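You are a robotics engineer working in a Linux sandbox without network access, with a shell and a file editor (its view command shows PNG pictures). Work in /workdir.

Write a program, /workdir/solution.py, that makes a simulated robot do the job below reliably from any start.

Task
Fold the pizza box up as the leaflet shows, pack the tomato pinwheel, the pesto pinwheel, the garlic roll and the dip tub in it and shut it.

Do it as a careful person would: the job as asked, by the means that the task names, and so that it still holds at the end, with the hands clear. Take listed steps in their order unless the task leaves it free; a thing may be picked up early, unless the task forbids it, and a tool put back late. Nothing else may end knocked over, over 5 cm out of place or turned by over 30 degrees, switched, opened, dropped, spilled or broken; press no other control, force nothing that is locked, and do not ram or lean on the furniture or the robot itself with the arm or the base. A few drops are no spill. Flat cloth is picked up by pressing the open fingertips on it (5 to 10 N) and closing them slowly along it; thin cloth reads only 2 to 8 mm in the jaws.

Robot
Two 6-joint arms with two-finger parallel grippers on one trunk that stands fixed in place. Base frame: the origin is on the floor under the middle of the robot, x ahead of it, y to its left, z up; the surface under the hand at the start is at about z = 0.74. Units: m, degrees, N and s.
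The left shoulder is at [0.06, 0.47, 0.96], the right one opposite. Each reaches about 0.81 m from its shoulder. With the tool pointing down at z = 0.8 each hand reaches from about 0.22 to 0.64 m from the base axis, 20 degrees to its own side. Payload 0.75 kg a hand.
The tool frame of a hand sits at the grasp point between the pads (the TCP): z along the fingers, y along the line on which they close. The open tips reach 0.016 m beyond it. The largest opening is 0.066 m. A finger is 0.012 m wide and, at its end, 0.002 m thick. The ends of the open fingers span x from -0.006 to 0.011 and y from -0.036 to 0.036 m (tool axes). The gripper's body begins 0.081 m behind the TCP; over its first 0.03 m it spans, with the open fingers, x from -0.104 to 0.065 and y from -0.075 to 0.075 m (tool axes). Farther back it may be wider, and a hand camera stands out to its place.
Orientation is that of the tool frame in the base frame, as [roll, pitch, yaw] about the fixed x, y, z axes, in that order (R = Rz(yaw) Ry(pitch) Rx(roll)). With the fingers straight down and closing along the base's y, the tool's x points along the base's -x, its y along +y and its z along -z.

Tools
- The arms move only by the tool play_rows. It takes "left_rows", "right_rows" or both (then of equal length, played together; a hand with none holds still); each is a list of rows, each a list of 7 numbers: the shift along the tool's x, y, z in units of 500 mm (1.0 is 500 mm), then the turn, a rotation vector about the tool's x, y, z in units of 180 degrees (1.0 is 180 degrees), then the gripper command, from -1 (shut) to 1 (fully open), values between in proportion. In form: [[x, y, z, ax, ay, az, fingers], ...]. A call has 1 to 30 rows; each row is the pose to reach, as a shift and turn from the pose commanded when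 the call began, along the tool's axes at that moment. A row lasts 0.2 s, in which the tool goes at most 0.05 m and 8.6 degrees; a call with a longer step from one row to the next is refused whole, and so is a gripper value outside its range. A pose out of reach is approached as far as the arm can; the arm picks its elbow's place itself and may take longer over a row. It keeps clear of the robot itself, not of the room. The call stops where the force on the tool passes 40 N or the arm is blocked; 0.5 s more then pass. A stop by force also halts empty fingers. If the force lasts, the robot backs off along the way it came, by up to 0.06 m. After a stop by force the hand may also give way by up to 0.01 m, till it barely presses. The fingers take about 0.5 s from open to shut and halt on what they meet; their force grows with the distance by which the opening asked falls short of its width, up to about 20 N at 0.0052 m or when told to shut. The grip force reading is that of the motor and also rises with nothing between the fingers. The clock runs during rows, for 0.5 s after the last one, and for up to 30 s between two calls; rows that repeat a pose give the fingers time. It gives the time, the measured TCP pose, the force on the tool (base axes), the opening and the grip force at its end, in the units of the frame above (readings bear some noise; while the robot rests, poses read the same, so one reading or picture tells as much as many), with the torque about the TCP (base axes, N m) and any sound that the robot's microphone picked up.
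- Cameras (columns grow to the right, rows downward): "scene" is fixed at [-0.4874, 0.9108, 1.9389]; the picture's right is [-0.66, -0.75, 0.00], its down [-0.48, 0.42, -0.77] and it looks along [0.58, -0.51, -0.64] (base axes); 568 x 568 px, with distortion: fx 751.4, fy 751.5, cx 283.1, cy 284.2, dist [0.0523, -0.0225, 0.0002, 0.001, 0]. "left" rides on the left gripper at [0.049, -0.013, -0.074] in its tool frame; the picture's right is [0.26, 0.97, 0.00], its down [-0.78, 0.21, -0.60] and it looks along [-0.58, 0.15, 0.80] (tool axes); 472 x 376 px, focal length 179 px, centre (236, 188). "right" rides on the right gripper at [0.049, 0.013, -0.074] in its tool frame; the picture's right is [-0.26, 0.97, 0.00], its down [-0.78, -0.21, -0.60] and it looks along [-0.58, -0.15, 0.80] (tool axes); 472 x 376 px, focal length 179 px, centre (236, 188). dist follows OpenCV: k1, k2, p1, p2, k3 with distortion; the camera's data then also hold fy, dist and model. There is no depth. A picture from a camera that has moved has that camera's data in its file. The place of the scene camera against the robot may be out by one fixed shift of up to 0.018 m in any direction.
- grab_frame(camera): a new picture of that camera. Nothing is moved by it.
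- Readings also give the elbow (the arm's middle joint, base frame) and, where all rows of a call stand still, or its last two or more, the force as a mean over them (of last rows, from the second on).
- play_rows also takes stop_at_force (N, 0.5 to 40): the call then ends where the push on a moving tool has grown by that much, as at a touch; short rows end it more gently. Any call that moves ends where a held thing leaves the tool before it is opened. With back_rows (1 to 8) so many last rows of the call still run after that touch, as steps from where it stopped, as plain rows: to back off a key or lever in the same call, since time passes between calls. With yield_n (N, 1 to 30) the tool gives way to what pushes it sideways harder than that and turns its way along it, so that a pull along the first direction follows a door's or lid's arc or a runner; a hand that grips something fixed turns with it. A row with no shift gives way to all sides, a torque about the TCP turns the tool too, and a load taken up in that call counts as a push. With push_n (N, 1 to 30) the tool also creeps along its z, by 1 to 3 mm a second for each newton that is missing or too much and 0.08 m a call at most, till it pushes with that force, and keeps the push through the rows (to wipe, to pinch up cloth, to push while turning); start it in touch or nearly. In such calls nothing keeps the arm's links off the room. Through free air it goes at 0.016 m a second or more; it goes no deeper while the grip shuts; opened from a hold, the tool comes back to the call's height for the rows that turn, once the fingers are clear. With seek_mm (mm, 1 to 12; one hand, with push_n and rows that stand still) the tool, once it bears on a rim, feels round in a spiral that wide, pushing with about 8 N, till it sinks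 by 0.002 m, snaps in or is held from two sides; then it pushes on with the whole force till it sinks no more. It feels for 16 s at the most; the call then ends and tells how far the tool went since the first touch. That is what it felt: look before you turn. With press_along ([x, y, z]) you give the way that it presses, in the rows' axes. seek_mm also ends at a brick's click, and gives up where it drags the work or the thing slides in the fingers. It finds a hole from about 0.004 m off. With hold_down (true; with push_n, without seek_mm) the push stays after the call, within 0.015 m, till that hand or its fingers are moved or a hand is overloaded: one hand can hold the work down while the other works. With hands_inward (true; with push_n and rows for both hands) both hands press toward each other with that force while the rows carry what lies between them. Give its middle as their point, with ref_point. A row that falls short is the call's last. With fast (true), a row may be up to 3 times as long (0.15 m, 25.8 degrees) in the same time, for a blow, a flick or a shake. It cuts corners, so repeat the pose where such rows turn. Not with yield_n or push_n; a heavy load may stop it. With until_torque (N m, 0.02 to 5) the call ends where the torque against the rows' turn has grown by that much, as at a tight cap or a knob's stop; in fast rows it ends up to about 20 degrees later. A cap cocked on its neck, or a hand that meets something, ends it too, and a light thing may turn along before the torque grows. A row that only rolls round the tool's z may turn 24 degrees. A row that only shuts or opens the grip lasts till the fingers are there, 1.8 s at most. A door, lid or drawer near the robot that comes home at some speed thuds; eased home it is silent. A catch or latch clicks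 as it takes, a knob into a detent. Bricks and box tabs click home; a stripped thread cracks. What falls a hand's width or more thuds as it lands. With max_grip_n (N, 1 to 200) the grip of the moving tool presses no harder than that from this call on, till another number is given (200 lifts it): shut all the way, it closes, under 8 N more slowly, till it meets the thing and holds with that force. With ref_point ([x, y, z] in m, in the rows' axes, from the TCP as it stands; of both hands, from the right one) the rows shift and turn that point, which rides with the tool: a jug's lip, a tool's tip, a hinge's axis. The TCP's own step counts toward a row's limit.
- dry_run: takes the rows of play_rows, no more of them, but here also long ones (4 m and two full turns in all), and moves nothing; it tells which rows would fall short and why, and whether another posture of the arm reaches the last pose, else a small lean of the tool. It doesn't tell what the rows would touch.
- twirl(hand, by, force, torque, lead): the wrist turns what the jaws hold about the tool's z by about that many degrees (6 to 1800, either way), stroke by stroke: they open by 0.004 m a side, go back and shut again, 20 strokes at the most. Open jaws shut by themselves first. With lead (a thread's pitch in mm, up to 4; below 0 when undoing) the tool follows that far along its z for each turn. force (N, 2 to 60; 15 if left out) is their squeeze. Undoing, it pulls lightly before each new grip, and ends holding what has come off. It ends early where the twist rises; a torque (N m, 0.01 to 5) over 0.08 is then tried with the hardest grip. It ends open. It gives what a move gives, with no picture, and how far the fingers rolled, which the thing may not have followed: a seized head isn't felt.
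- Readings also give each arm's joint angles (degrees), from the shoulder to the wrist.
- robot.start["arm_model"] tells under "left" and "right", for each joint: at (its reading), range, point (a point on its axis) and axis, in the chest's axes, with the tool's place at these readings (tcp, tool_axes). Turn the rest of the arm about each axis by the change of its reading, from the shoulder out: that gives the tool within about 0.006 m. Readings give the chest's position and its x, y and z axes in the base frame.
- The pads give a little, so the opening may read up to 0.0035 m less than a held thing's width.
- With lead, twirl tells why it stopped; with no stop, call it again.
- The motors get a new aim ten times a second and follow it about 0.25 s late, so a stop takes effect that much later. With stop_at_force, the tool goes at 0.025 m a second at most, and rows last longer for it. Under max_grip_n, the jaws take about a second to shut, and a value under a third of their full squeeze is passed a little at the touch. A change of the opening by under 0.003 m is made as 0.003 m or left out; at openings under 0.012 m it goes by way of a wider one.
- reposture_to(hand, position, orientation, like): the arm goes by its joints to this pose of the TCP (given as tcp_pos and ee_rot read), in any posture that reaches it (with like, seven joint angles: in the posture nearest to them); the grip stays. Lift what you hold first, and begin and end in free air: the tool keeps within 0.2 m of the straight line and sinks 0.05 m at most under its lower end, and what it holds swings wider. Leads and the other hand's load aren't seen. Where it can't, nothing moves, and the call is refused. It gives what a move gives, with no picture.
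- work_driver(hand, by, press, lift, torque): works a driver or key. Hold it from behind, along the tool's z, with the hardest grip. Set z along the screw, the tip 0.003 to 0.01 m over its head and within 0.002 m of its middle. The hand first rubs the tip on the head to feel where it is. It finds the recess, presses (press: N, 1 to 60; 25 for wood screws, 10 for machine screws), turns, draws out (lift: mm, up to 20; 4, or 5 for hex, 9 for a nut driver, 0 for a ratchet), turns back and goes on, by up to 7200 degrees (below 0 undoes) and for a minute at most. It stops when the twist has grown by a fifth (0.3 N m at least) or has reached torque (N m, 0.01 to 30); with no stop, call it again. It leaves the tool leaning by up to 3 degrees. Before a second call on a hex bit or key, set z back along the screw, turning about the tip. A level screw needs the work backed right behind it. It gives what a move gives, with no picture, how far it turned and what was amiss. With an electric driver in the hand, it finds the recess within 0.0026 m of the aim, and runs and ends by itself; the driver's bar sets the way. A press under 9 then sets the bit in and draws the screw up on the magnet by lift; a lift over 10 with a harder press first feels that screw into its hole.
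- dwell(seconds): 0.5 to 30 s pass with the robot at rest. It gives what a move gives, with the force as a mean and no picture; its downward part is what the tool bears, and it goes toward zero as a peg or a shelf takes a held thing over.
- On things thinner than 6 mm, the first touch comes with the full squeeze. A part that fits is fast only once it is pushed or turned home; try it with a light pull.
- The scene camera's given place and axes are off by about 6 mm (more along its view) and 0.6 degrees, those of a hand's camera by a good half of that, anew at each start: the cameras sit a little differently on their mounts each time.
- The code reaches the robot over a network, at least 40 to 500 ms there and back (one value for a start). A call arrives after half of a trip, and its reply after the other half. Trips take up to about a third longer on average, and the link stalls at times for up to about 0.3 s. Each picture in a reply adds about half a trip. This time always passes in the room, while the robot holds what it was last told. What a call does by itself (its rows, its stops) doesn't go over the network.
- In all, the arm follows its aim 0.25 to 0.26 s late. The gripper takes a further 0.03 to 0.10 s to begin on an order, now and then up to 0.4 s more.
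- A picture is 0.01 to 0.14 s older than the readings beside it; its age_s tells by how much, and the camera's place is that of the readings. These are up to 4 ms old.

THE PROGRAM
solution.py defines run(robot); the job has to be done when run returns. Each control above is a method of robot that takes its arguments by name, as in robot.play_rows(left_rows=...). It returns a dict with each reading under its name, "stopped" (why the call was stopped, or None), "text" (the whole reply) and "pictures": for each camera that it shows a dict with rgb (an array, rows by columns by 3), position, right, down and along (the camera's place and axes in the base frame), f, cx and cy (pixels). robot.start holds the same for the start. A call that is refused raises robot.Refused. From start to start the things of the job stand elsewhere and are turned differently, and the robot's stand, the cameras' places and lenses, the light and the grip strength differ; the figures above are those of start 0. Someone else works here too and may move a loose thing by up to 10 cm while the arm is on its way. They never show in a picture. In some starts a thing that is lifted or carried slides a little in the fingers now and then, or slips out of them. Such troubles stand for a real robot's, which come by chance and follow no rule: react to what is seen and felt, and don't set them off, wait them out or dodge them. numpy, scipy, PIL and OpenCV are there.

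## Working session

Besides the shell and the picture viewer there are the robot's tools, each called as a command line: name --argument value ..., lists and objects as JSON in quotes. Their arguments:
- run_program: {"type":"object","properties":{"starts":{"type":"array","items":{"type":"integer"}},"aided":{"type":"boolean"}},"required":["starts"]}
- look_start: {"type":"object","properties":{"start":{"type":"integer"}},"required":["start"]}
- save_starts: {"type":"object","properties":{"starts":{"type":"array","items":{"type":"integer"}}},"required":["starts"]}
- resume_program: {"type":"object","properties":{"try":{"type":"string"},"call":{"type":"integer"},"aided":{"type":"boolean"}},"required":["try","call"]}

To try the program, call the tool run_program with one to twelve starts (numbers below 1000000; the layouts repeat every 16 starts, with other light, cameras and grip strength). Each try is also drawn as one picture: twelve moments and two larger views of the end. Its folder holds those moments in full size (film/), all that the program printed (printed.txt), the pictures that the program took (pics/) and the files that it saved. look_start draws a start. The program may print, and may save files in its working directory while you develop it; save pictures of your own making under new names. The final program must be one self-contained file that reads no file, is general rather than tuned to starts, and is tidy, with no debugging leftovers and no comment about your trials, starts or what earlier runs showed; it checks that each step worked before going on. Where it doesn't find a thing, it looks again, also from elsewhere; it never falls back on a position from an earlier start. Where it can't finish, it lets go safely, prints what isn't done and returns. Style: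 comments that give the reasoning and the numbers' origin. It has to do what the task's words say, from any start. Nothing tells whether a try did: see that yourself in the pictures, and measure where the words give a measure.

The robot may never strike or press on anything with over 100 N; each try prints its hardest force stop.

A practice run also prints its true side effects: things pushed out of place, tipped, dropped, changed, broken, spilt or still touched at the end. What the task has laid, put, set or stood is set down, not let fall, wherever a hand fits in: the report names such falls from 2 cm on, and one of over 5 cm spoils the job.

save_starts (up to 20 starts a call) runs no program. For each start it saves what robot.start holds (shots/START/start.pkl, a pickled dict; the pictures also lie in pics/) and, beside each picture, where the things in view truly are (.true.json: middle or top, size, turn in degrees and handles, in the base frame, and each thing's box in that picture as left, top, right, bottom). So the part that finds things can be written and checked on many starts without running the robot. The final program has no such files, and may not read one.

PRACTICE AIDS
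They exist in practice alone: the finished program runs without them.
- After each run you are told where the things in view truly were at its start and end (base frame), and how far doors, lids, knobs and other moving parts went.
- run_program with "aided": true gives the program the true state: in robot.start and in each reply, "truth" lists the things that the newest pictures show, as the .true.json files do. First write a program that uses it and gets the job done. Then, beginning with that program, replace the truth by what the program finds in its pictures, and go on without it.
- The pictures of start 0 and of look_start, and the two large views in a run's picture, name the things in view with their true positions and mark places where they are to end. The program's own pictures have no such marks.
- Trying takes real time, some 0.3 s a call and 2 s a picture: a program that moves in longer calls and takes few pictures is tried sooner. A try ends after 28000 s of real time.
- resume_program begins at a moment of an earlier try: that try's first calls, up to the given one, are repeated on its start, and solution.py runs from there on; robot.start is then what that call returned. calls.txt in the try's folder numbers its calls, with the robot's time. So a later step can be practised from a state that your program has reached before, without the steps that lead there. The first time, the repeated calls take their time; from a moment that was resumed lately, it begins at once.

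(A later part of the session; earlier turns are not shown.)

```bash
cd /workdir; cat src/f_job.py
```

```text
# ---------------------------------------------------------------- the job

# Views for calibration, for the left hand (mirrored for the right): the tips from a point over the
# blank (x, y, height), then azimuth, lean and roll. They differ widely, so each joint's offset shows.
VIEWS = ((-50, 0, 190, -40, 5, 0), (-30, 110, 130, -55, 0, 0), (-70, 60, 90, -20, 25, -40), (30, 60, 90, -90, 25, 40),
         (-40, 0, 70, -50, 35, 60), (40, 20, 70, -50, 35, -60), (-90, 100, 60, -45, 5, 70), (60, 90, 60, -45, 15, -50))
# From these places, one after the other, the left hand looks for a food.
LOOKOUTS = ((400, 310), (540, 310), (400, 170), (530, 170), (400, 430), (540, 430), (380, 40), (480, 60))
# The front wall is worked over one of its tabs, on the side away from the robot.
TAB = 42


class Job(Bench):
    """The steps, in the leaflet's order. Each can be begun again after withdraw(); `again` says so."""

    def find_blank(self, again):
        """Find the blank, and on its outline calibrate both arms and all three cameras."""
        est = self.est
        est.forget()
        if again:
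            for hand, side in zip(HANDS, (1, -1)):
                self.travel(hand, vec(380, 150 * side, 980), tool(-45 * side, 5), OPEN)
        cams = [self.look(name) for name in ("scene", *HANDS)]
        if est.search(cams, 180, np.arange(-180, 180, 3))[1] < 0.5:
            raise Trouble("the blank is not to be seen")
        if again:
            for hand in HANDS:
                self.park(hand)
        first = est.apparent(self.look("scene"))
        for hand, side in (("right", -1), ("left", 1)):
            poor = 0
            for k, (x, y, z, azimuth, lean, roll) in enumerate(VIEWS):
                # Not too far out: the leaflet stands behind the blank.
                over = np.clip(est.box()[1], (400, -80, TABLE), (450, 0, TABLE)) - (40 * Y if side < 0 else 0)
                self.travel(hand, over + vec(x, y * side, z), tool(azimuth * side, lean, roll * side), OPEN, rest=1)
                cam = self.look(hand)
                if k == 0:
                    est.fit_fingers(cam)
                    if hand == "right":
                        est.search([est.place(cam)], 100, np.arange(-9, 10, 3))
                        est.shaken(15, 3)
                matched, expected = est.update(cam)
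                poor += matched < 0.5 * expected
            self.park(hand)
            if poor > 2:
                raise Trouble("the blank's outline doesn't fit")
        scene = self.look("scene")
        last = est.apparent(scene)
        if norm(last - first) > 9 and again < 2:
            raise Trouble("the blank has been moved")
        est.aim_scene(scene, last)
        est.update(scene)

    # ---- sides

    def sweep_side(self, hook, name, spots):
        """With a finger under a side and the base pinned, bend it so far that it keeps some 75 degrees."""
        hand = hook.hand
        self.pin(OTHER[hand], spots, hook.path(20, 140))
        self.est.expect(name, max(12, self.angle(name)), 8)
        self.est.shaken(5, 2)
        self.survey()
        self.slide(5, **{hand: hook.path(20, 140, 3.5, 16)})
        self.settle(hand)
        self.arm[hand].trim = np.zeros(6)
        self.slide(8, **{hand: hook.path(140, kept(140) - 12)})
        self.est.expect(name, kept(140), 8)
        self.lift(hand, 50)
        self.lift(OTHER[hand])
        self.confirm(name, kept(140), 62)

    def far_side(self, again):
        """Flat card can't be picked off the table, so seesaw it: press the near side down over the edge."""
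        if again and self.measure("far", 0) > 62:
            return
        self.drag(TABLE_EDGE + 82, -32, 8)
        hook, R = Hook("left", (81.5, 50), X, 50, 30, -Y, 45), jaws(X, -10, Y, 20)
        self.go("left", hook.at(66, 55))
        self.go("right", (vec(-124, -30, 30), R, 0))
        self.slide(4, right=[(vec(-124, -30, 4), R), (vec(-124, -30, -3 - 2 * again), R, 0, -1.5 * UP)])
        self.get_under(hook)
        self.slide(2, right=[(vec(-124, -30, 8), R, 0, NONE)])
        self.lift("right", 40)
        self.sweep_side(hook, "far", [(15, -15), (10, -35), (0, 0)])

    def near_side(self, again):
        """From now on the far side is the handle: lifting it a little lifts the other flaps off the table."""
        if again and self.measure("near", 0) > 62:
            return
        self.grip_far("left", 35, 35)
        self.carry("left", 418, -35, 8)
        hook = Hook("right", (-81.5, -35), -X, 50, 30, Y, 0)
        self.go("right", hook.at(66, 55))
        self.recheck()
        self.pitch("left", -340, 6 + again)
        self.get_under(hook)
        self.pitch("left", -340, -6 - again)
        self.let_go("left")
        self.sweep_side(hook, "near", [(-15, 20), (-10, 40), (0, 0), (10, 20)])

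    # ---- ears

    def turn_ear(self, hand, side, end):
        """Pinch the ear from above and turn it about its crease; the grip keeps the soft side upright."""
        name, s, e = f"{side} {end} ear", (1 if side == "far" else -1), (1 if end == "front" else -1)
        now = self.est.angles()

        def grip(wall, angle, flip, lean, gap=0, out=0):
            R, t = fold({side: wall, name: angle})[name]
            z, y = -s * X * cos(lean) + e * Y * sin(lean), flip * UP
            axes = fold({side: 87, name: angle})[name][0] @ np.array([np.cross(y, z), y, z]).T
            return R @ vec(s * (116 + out), e * 115, CARD / 2) + t, axes, gap

        def path(flip, lean):
            turned = [grip(85, a, flip, lean) for a in np.linspace(now[name], 156, 11)]
            return [grip(now[side], now[name], flip, lean, 34, out) for out in (34, 0)] + turned

        paths = [path(*way) for way in product((1, -1), (-16, -8, 0, 8, 16))]
        points = paths[self.stance(hand, paths)]
        self.go(hand, points[0])
        self.slide(8, rest=3, **{hand: [points[1], points[1][:2] + (0,)]})
        if not ONE_CARD[0] < self.arm[hand].width < ONE_CARD[1]:
            raise Trouble(f"the fingers have missed the {name}")
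        self.slide(12, rest=1, **{hand: points[2:]})
        if self.arm[hand].width < ONE_CARD[0]:
            raise Trouble(f"the {name} has slipped out")
        p, R, _ = grip(85, 94, *[way for way in product((1, -1), (-16, -8, 0, 8, 16))][[q is points for q in paths].index(True)])
        back = [point for point, a in zip(points[2:], np.linspace(now[name], 156, 11)) if a > 100]
        self.slide(12, **{hand: back[-2::-1] + [(p, R, 0), (p, R, 30), (p + UP * 40, R)]})
        self.est.expect(name, kept(156), 8)

    def squeeze_ear(self, hand, side):
        """Crease a back ear flat against its side. Unless it rests square, the back wall jams under it."""
        name, s = side + " back ear", (1 if side == "far" else -1)
        now = self.est.angles()

        def straddle(angle, lean, outer, up=35, gap=None):
            wall, R = self.wall_pose(side, -89.3 - 38 * cos(angle), now[side] if angle < 100 else 86, lean, hand, up)
            inner = 38 * sin(max(angle, 90)) + CARD / 2
            inward = R[:, 1] * np.sign(-s * R[0, 1])
            return wall + inward * (inner - outer) / 2, R, inner + outer if gap is None else gap

        def path(lean):
            arc = [straddle(a, lean, outer) for a, outer in ((90, 10), (110, 9), (130, 7), (150, 5))]
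            first = now[name] - 20
            return [straddle(first, lean, 10, 68), straddle(first, lean, 10), *arc, straddle(172, lean, 2, gap=0)]

        paths = [path(lean) for lean in (5, 15, 25)]
        points = paths[self.stance(hand, paths)]
        self.go(hand, points[0])
        self.slide(9, rest=5, **{hand: points[1:]})
        width = self.arm[hand].width
        self.slide(12, **{hand: points[-2::-1]})
        if not 4 < width < 16:
            raise Trouble(f"the {name} doesn't lie flat on its side")
        self.est.expect(name, kept(172), 4)

    def back_ear(self, again, side):
        name = side + " back ear"
        if again:
            self.measure(name, self.angle(name))
        if not self.held:
            self.grip_far("left", 45, 45)
            self.carry("left", 395, -40, 3)
            self.upright("left", 85, 3)
        self.recheck()
        if self.angle(name) < 70:
            self.turn_ear("right", side, "back")
        self.squeeze_ear("right", side)
        if side == "far":
            self.carry("left", 395, -35, 10)
            self.let_go("left")
            self.park("left")

    def front_ear(self, again, side):
        name = side + " front ear"
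        if again and self.measure(name, self.angle(name)) > 75:
            return
        if not self.held:
            self.grip_far("right", *RIGHT_GRIP)
            self.carry("right", 395, -35, 10)
            self.upright("right", 85, 3)
        self.recheck()
        self.turn_ear("left", side, "front")

    # ---- front wall

    def raise_front(self, again):
        """Lift wall, top and inner wall together to upright; they come back to some 40 degrees."""
        if again and self.measure("front", 0) > 30:
            return
        self.grip_far("right", *RIGHT_GRIP)
        self.carry("right", 410, -120, 15)
        self.upright("right", 90, 0)
        hook = Hook("left", (TAB, 86.5), Y, vec(50, 7.1, 48.4), 35, X, 0)
        self.go("left", hook.at(122, 60))
        self.recheck()
        self.pitch("right", -340, 4.5 + again)
        self.get_under(hook)
        self.pitch("right", -340, -4.5 - again, -10 * UP)
        self.slide(6, left=[hook.bending((a, 5, 5), min(1.5, a / 20)) for a in range(10, 91, 10)])
        self.slide(8, left=[hook.bending((a, 0, 0), 0) for a in (85, 70, 55, 40)] + [hook.at(150, 90)])
        self.confirm("front", 42, 25)
        self.lift("left", 50)

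    def roll_front(self, again):
        """Push the inner wall over the ears with one finger, then shut the jaws to fold it down inside."""
        if again:
            locked = {"front": 89.5, "top": 80, "inner": 99}
            self.survey(*({"front": f, "top": t, "inner": i} for f, t, i in
                          product((42, 52), (0, 25, 45), (0, 20, 40))), locked)
            if self.angle("front") > 80:
                return
        self.grip_far("right", *RIGHT_GRIP)
        self.carry("right", 385, -85, 15)
        self.upright("right", 90, 10)
        self.recheck()
        now = vec(*map(self.angle, ("front", "top", "inner")))

        def lead(angles, force, depth=9):
            R, t = fold(dict(zip(("front", "top", "inner"), angles)))["inner"]
            return R @ vec(TAB, 192 - depth, -1.5) + t, R[:, 2] * force

        R = jaws(-Y, 35, X, 0)
        behind = (Y * cos(35) - UP * sin(35)) * OPEN / 2
        first = lead(now, 0, 14)[0] + behind
        self.go("left", (first + vec(0, 45, 60), R, OPEN))
        path = [(first + vec(0, 35, 15), R), (first + vec(0, 25, 0), R)]
        for *angles, force in ((60, 4, 4, 1), (75, 5, 5, 1.5), (91, 8, 8, 2), (91, 25, 12, 3), (91, 45, 13, 3), (91, 62, 14, 3)):
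            p, push = lead(np.maximum(angles, now), force)
            path.append((p + behind, R, OPEN, push))
        self.slide(5, left=path)
        outer, path = vec(TAB, 88, 15), []
        for top, inner in ((76, 14), (88, 16), (92, 30), (92, 45), (92, 60), (85, 78), (80, 95)):
            p, push = lead((90, top, max(inner, now[2])), 4)
            d = p - outer
            R = jaws(-Y, np.clip(atan2(d[2], -d[1]), 0, 38), X, 0)
            gap = min(OPEN, abs(d @ R[:, 1])) * (inner < 85)
            path.append((outer + R[:, 1] * (d @ R[:, 1]) / 2, R, gap, push * UP - 2 * Y))
        self.slide(8, left=path, rest=4)
        # The tabs land on the base short of their slots; a rock of the grip walks them in.
        for rock in (9, 13):
            p, R = self.here("left")
            self.slide(3, rest=2, left=[(p, Rx(-rock) @ R, 0, NONE), (p, Rx(3) @ R), (p, R)])
            if self.arm["left"].width < 11:
                break
        else:
            raise Trouble("the inner wall doesn't come down")
        self.slide(8, left=[(p, R, 30), (p + UP * 55, R)])
        self.set_walls()

    def set_walls(self):
        for name, angle in (("front", 89.5), ("top", 80), ("inner", 99), ("near", 89), ("far", 89),
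                            ("far front ear", 90), ("near front ear", 90)):
            self.est.expect(name, angle, 0.5)

    def lock_front(self, again):
        """Press on the inner wall's top till both tabs have clicked."""
        self.set_walls()
        R = jaws(X, 15, Y, 4)
        for x, y in ((0, 80), (-TAB, 78), (TAB, 82), (0, 77)):
            if self.clicks < 2:
                self.go("left", (vec(x, y, 72), R, 0))
                self.slide(4, rest=3, left=[(vec(x, y, 54), R), (vec(x, y, 54), R, 0, -20 * UP)])
                self.lift("left", 30)
        if self.clicks < 2 and again < 2:
            raise Trouble("the tabs haven't clicked")
        if self.held:
            self.carry("right", 420, -30, 0)
            self.let_go("right")
            self.park("right")

    # ---- the lid's flaps

    def float_lid(self, again=0):
        """Crease the back a little, so that it keeps the lid a finger's height off the table."""
        self.grip_front()
        self.carry("left", 438, 55, -3)
        hook = Hook("right", (0, -86.5), -Y, vec(50.1, 162.4, 41.3), 35, X, 15)
        self.go("right", hook.at(270, 65))
        self.recheck()
        self.pitch("left", 88, -7)
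        self.get_under(hook)
        self.pitch("left", 88, 7, -5 * UP)
        top = 41 + 4 * again
        self.slide(10, right=[hook.bending((a, min(a, 9), 1), 0.5) for a in np.linspace(6, top, 5)])
        self.slide(12, right=[hook.bending((a, 0, 0), 0) for a in np.linspace(top, 6, 5)] + [hook.at(275, 25), hook.at(275, 80)])
        self.let_go("left")
        self.survey(*({"back": a} for a in (9, 0, 3, 6, 12, 15)))
        if self.angle("back") < 5.5:
            raise Trouble("the lid lies on the table")

    def lid_flap(self, again, name, hand, end, place):
        """Hook a flap of the floating lid, pin the lid down and bend the flap over to `end`."""
        least, s = kept(end) - 12, {"far wing": 1, "near wing": -1, "flap": 0}[name]
        if again and self.measure(name, self.angle(name)) > least + 5:
            return
        if self.angle("back") < 4.5:
            self.float_lid(again)
        B, c = self.est.box()
        if norm(c[:2] - place[:2]) > 25 or abs(wrap(atan2(B[1, 0], B[0, 0]) - place[2])) > 5:
            self.park("right")
            self.grip_front()
            self.carry("left", *place)
            self.let_go("left")
        if s:
            along = AWAY[hand]
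            y = -220 - 5 * along[1]
            hooks = [Hook(hand, (s * 77.3, y), s * X, 40.7, 30, along, lean) for lean in (-15, 0, 15, 30, 40, 50)]
            # In line with the hook, or the lid would turn about the pin.
            spots = [(-s * x, y + along[1] * dy) for x in (20, 40, 55) for dy in (5, 20, 35)]
        else:
            hooks = [Hook(hand, (0, -299), -Y, 41.3, 30, X, lean) for lean in (-30, -15, 0, 15, 30)]
            spots = [(0, -170), (0, -190), (0, -210)]
        hook = hooks[self.stance(hand, [[h.at(56, 55), h.at(48, 0)] + h.path(30, end, 0, 4) for h in hooks])]
        self.go(hand, hook.at(56, 70))
        self.recheck()
        self.get_under(hook, 10)
        self.pin(OTHER[hand], spots, hook.path(20, end))
        pin = self.here(OTHER[hand])
        bends = [22, 100] + [135] * (end > 150) + [end]
        for a, b in zip(bends, bends[1:]):
            path = hook.path(a, b, 4.5, 8)
            # The pinning arm gives way sideways too, so it leans into the other's push.
            self.slide(5, **{hand: path, OTHER[hand]: [pin + (0, -PIN_FORCE * UP - 0.7 * p[3] * [1, 1, 0]) for p in path]})
            self.settle(hand, most=8, tries=1)
        self.arm[hand].trim = np.zeros(6)
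        self.slide(8, **{hand: hook.path(end, kept(end) - 12), OTHER[hand]: [pin + (0, -PIN_FORCE * UP)]})
        self.est.expect(name, kept(end), 8)
        self.lift(hand, 50)
        self.lift(OTHER[hand])
        self.est.shaken(5, 2)
        self.est.expect("back", 8, 3)
        self.park(hand)
        self.confirm(name, kept(end), least)

    # ---- packing

    def slot(self, name):
        B, c = self.est.box()
        return c + B @ vec(*FOOD[name][2], CARD)

    def see_food(self, cam, name, around, span):
        """Where the middle of a food's underside is: in the box, on the lid, on the board or on the table."""
        taken = [self.slot(other) for other in self.packed if other != name]
        place = spot_food(cam, name, around, span, taken)
        if place is None:
            return None
        B, c = self.est.box()
        x, y, _ = B.T @ (place - c)
        if abs(x) < 80 and -300 < y < 84:
            place[2] = TABLE + CARD + max(0, -86.5 - y) * sin(self.angle("back"))
        else:
            u = cam.project(place + [35 * vec(cos(a), sin(a), 0) for a in range(0, 360, 10)])
            wood, grey = cam.sample(cam.warm, u, 0) > 0.4, cam.sample(cam.card, u, 0) < -0.5
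            place[2] = BOARD if wood.sum() > grey.sum() else TABLE
        return spot_food(cam, name, place, 16, taken)

    def seek_food(self, name):
        for x, y in LOOKOUTS:
            away = vec(x, y, 0) - SHOULDER["left"]
            self.travel("left", vec(x, y, TABLE + 185), tool(atan2(away[1], away[0]), 4), OPEN)
            cam = self.look("left")
            place = self.see_food(cam, name, vec(x + 20, y, BOARD), 200)
            if place is not None:
                return place, cam
        raise Trouble(f"the {name} is not to be seen")

    def food_grip(self, name, place, cam):
        """Tool axes for taking and for setting down: as upright as reach allows, the fingers clear of the rest."""
        arm, away, best = self.arm["left"], place - SHOULDER["left"], None
        others = [spot_food(cam, other, place, 90, [place]) for other in FOOD if other != name]
        others = np.array([(*p + 12 * UP, FOOD_RADIUS) for p in others if p is not None] + [(0, 0, 0, 0)])
        self.shape = {k: v for k, v in self.est.panels().items() if k not in ("base", "back", "lid")}
        for lean, swerve in product(range(0, 37, 6), (0, 22, -22, 45, -45, 68, -68, 90)):
            # The jaws open along the box's diagonal, where there is most room.
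            R, Q = tool(atan2(away[1], away[0]) + swerve, lean), self.est.box()[0] @ tool(-45, lean)
            poses = (place + 7 * UP, R), (place + 75 * UP, R), (self.slot(name) + 75 * UP, Q)
            if all(arm.reaches(*pose) and arm.joints_for(*pose)[2] > 46 for pose in poses):
                fingers = balls("left", arm.joints_for(*poses[0]), OPEN)[:10]
                score = min(4, apart(fingers, others), self.distances(fingers)["box"] + 6) - lean / 10 - abs(swerve) / 50
                if best is None or score > best[0]:
                    best = score, R, Q
        if best is None:
            raise Trouble(f"the {name} is out of reach")
        return best[1:]

    def pack(self, again, name):
        arm = self.arm["left"]
        if again or not self.packed:
            self.park("right")
            self.park("left")
            self.survey()
        place, cam = self.seek_food(name)
        for _ in range(4):
            if norm(place - self.slot(name)) < 10:
                return self.packed.add(name)
            R, Q = self.food_grip(name, place, cam)
            low = UP * (5 + tip_drop(R))
            self.travel("left", place + low + 55 * UP, R, OPEN, rest=1)
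            cam = self.look("left")
            aimed_at, place = place, self.see_food(cam, name, place, 120)
            if place is None:
                place, cam = self.seek_food(name)
            elif norm(place - aimed_at) < 12:
                break
        else:
            raise Trouble(f"the {name} doesn't keep still")
        self.move(step=8, left=[(place + low + 40 * UP, R), (place + low, R)], rest=1)
        # Dough keeps a dent from 7 N on.
        self.play({"left": [(arm.goal, 0)] * 4}, max_grip_n=4)
        if abs(arm.width - FOOD[name][1]) > 11:
            raise Trouble(f"the fingers have missed the {name}")
        # Over the 54 mm front wall, with a margin for sag and for sliding in the fingers.
        over = lambda p: vec(*p[:2], TABLE + 70) + low
        to = self.slot(name)
        try:
            self.move(step=14, left=[(over(place), R), (over(to), Q)])
            self.move(step=7, left=[(to + low, Q)], rest=1)
        except Trouble:
            if arm.width > 30:
                self.move(step=8, left=[(over(arm.pose()[0]), R), (over(place), R), (place + low, R)])
            raise
        self.play({"left": [(arm.goal, min(OPEN, max(arm.width, FOOD[name][1]) + 9))] * 2})
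        self.move(step=10, left=[(to + low - Q[:, 2] * 40, Q), (over(to), Q, OPEN)], options={"max_grip_n": 200})
        if spot_food(self.look("left"), name, to, 12) is None:
            raise Trouble(f"the {name} is not in its place")
        self.packed.add(name)

    # ---- shutting

    def on_lid(self, back, lid, reach, force):
        """Both open fingertips of the right hand on the lid's outside, `reach` from its hinge."""
        R, t = fold({"back": back, "lid": lid})["lid"]
        A = jaws(X, 0, Y, 45 - max(lid - 10, 0) / 5.5)
        return R @ vec(0, -136.6 - reach, -5 * abs(R[:, 2] @ A[:, 0])) + t, A, 50, R[:, 2] * force

    def on_flap(self, lid, flap, reach, force):
        """The left's open fingertips on the flap. Their push rocks the back by 4 degrees, till the wings stop it."""
        R, t = fold({"back": 86, "lid": lid + 4, "flap": flap})["flap"]
        A = jaws(X, 0, -Y, 50)
        return R @ vec(0, -299 - reach, 0) + t + 5 * A[:, 0], A, 50, R[:, 2] * force

    def raise_lid(self):
        """Stand the back up and bring the lid over till its wings are inside; the light box is held meanwhile."""
        self.grip_far("left", 45, 45)
        self.carry("left", 395, -35, 5)
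        self.upright("left", 89, 4)
        back, lid = self.angle("back"), self.angle("lid")
        if back < 25:
            R = self.on_lid(0, 0, 0, 0)[1]
            self.go("right", (vec(0, -325, 60), R, 50))
            self.recheck()
            self.slide(8, right=[(vec(0, y, tip_drop(R) + 2.5), R) for y in (-315, -290)])
            path = [self.on_lid(a, min(a - 5, 10), 148, 0.6) for a in np.linspace(max(10, back), 60, 6)]
        else:
            self.go("right", self.on_lid(back - 18, lid, 135, 0))
            path = [self.on_lid(back, lid, 135, 0.6)]
        self.slide(12, right=path + [self.on_lid(a, max(lid, 10), d, 0.8) for a, d in ((70, 135), (80, 118), (91, 100))])
        # Farther down, the flap would meet the left hand.
        self.slide(8, right=[self.on_lid(91, max(lid, a), 100, 1.2) for a in (25, 42)])
        p, R = self.here("left")
        self.slide(8, left=[(p, R, 0, NONE), (p, R, 16), (p - R[:, 2] * 60, R), (p - R[:, 2] * 60 + 50 * Y, R)])
        self.held = None

    def see_lid(self, *expected):
        self.survey(*({"back": back, "lid": lid} for back, lid in
                      (expected, (88, 91), (85, 80), (84, 65), (52, 52), (52, 25), (30, 5), (8, 0))))
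        return self.angle("back") + self.angle("lid")

    def shut(self, again):
        """The flap is pushed in past the front wall. It then springs against that wall, which keeps the lid shut."""
        if again:
            if self.see_lid(self.angle("back"), self.angle("lid")) > 174:
                return
            self.measure("flap", self.angle("flap"))
        if self.angle("back") + self.angle("lid") < 130:
            self.raise_lid()
        else:
            self.go("right", self.on_lid(85, self.angle("lid") - 15, 100, 0))
        self.slide(8, right=[self.on_lid(90, a, 100, 1.2) for a in (55, 62, 69)])
        self.est.expect("back", 90, 1)
        self.est.expect("lid", 69, 3)
        self.est.shaken(3, 2)
        first = min(self.angle("flap"), 70) - 18
        p, R = self.on_flap(69, first, 34, 0)[:2]
        self.go("left", (p + vec(0, 25, 10), R, 50))
        self.recheck()
        if self.angle("lid") < 60:
            raise Trouble("the lid doesn't come down")
        self.slide(5, left=[self.on_flap(69, a, 34, f) for a, f in ((first, 0), (80, 0.8), (95, 1.4), (112, 2.2))])
        # Both hands go down together; the left's tips slide up the flap to stay over the front wall.
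        for lid, flap, reach in ((73, 112, 30), (77, 112, 23), (80, 108, 15)):
            self.slide(3, left=[self.on_flap(lid, flap, reach, 2)], right=[self.on_lid(89, lid + 2, 100, 2)])
        self.slide(8, left=[(vec(0, 125, 85), R, 50, NONE)])
        self.slide(4, rest=3, right=[self.on_lid(90, 90, 110, 2), self.on_lid(90, 90, 110, 7)])
        self.lift("right")
        self.robot.dwell(seconds=3)
        self.est.expect("flap", 88, 1)
        self.est.shaken(4, 2)
        if self.see_lid(88, 91) < 174:
            self.est.expect("flap", 45, 10)
            raise Trouble("the lid has sprung open")

    # ---- all of it

    def steps(self):
        yield "finding the blank", self.find_blank
        yield "the far side", self.far_side
        yield "the near side", self.near_side
        for end, step in (("back", self.back_ear), ("front", self.front_ear)):
            for side in ("near", "far"):
                yield f"the {side} {end} ear", partial(step, side=side)
        yield "raising the front wall", self.raise_front
        yield "rolling the front wall", self.roll_front
        yield "locking the tabs", self.lock_front
        yield "floating the lid", self.float_lid
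        # The wings have to rest square to pass inside the sides, so they are creased flat.
        # The flap is bent less, as its spring is needed.
        for name, hand, end, place in (("near wing", "left", 172, (438, 55, -3)), ("far wing", "right", 172, (425, 55, -12)),
                                       ("flap", "right", 125, (425, 55, -12))):
            yield "the " + name, partial(self.lid_flap, name=name, hand=hand, end=end, place=place)
        for name in FOOD:
            yield "packing the " + name, partial(self.pack, name=name)
        yield "shutting the lid", self.shut

    def attempt(self, title, step):
        for again in range(TRIES):
            try:
                if again:
                    self.held = None
                    self.withdraw()
                    self.est.shaken(5, 3)
                step(again)
                return True
            except (Trouble, self.robot.Refused) as why:
                print(f"{title}: {why}")
        return False


TRIES = 4
RIGHT_GRIP = (-33, 43)


def run(robot):
    job = Job(robot)
    job.packed = set()
    left = list(job.steps())
    with suppress(Trouble, robot.Refused):
        job.withdraw()
        while left and job.attempt(*left[0]):
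            left.pop(0)
    with suppress(Trouble, robot.Refused):
        job.withdraw()
    print("Not done: " + ", ".join(title for title, _ in left) if left else "The box is folded, packed and shut.")
```

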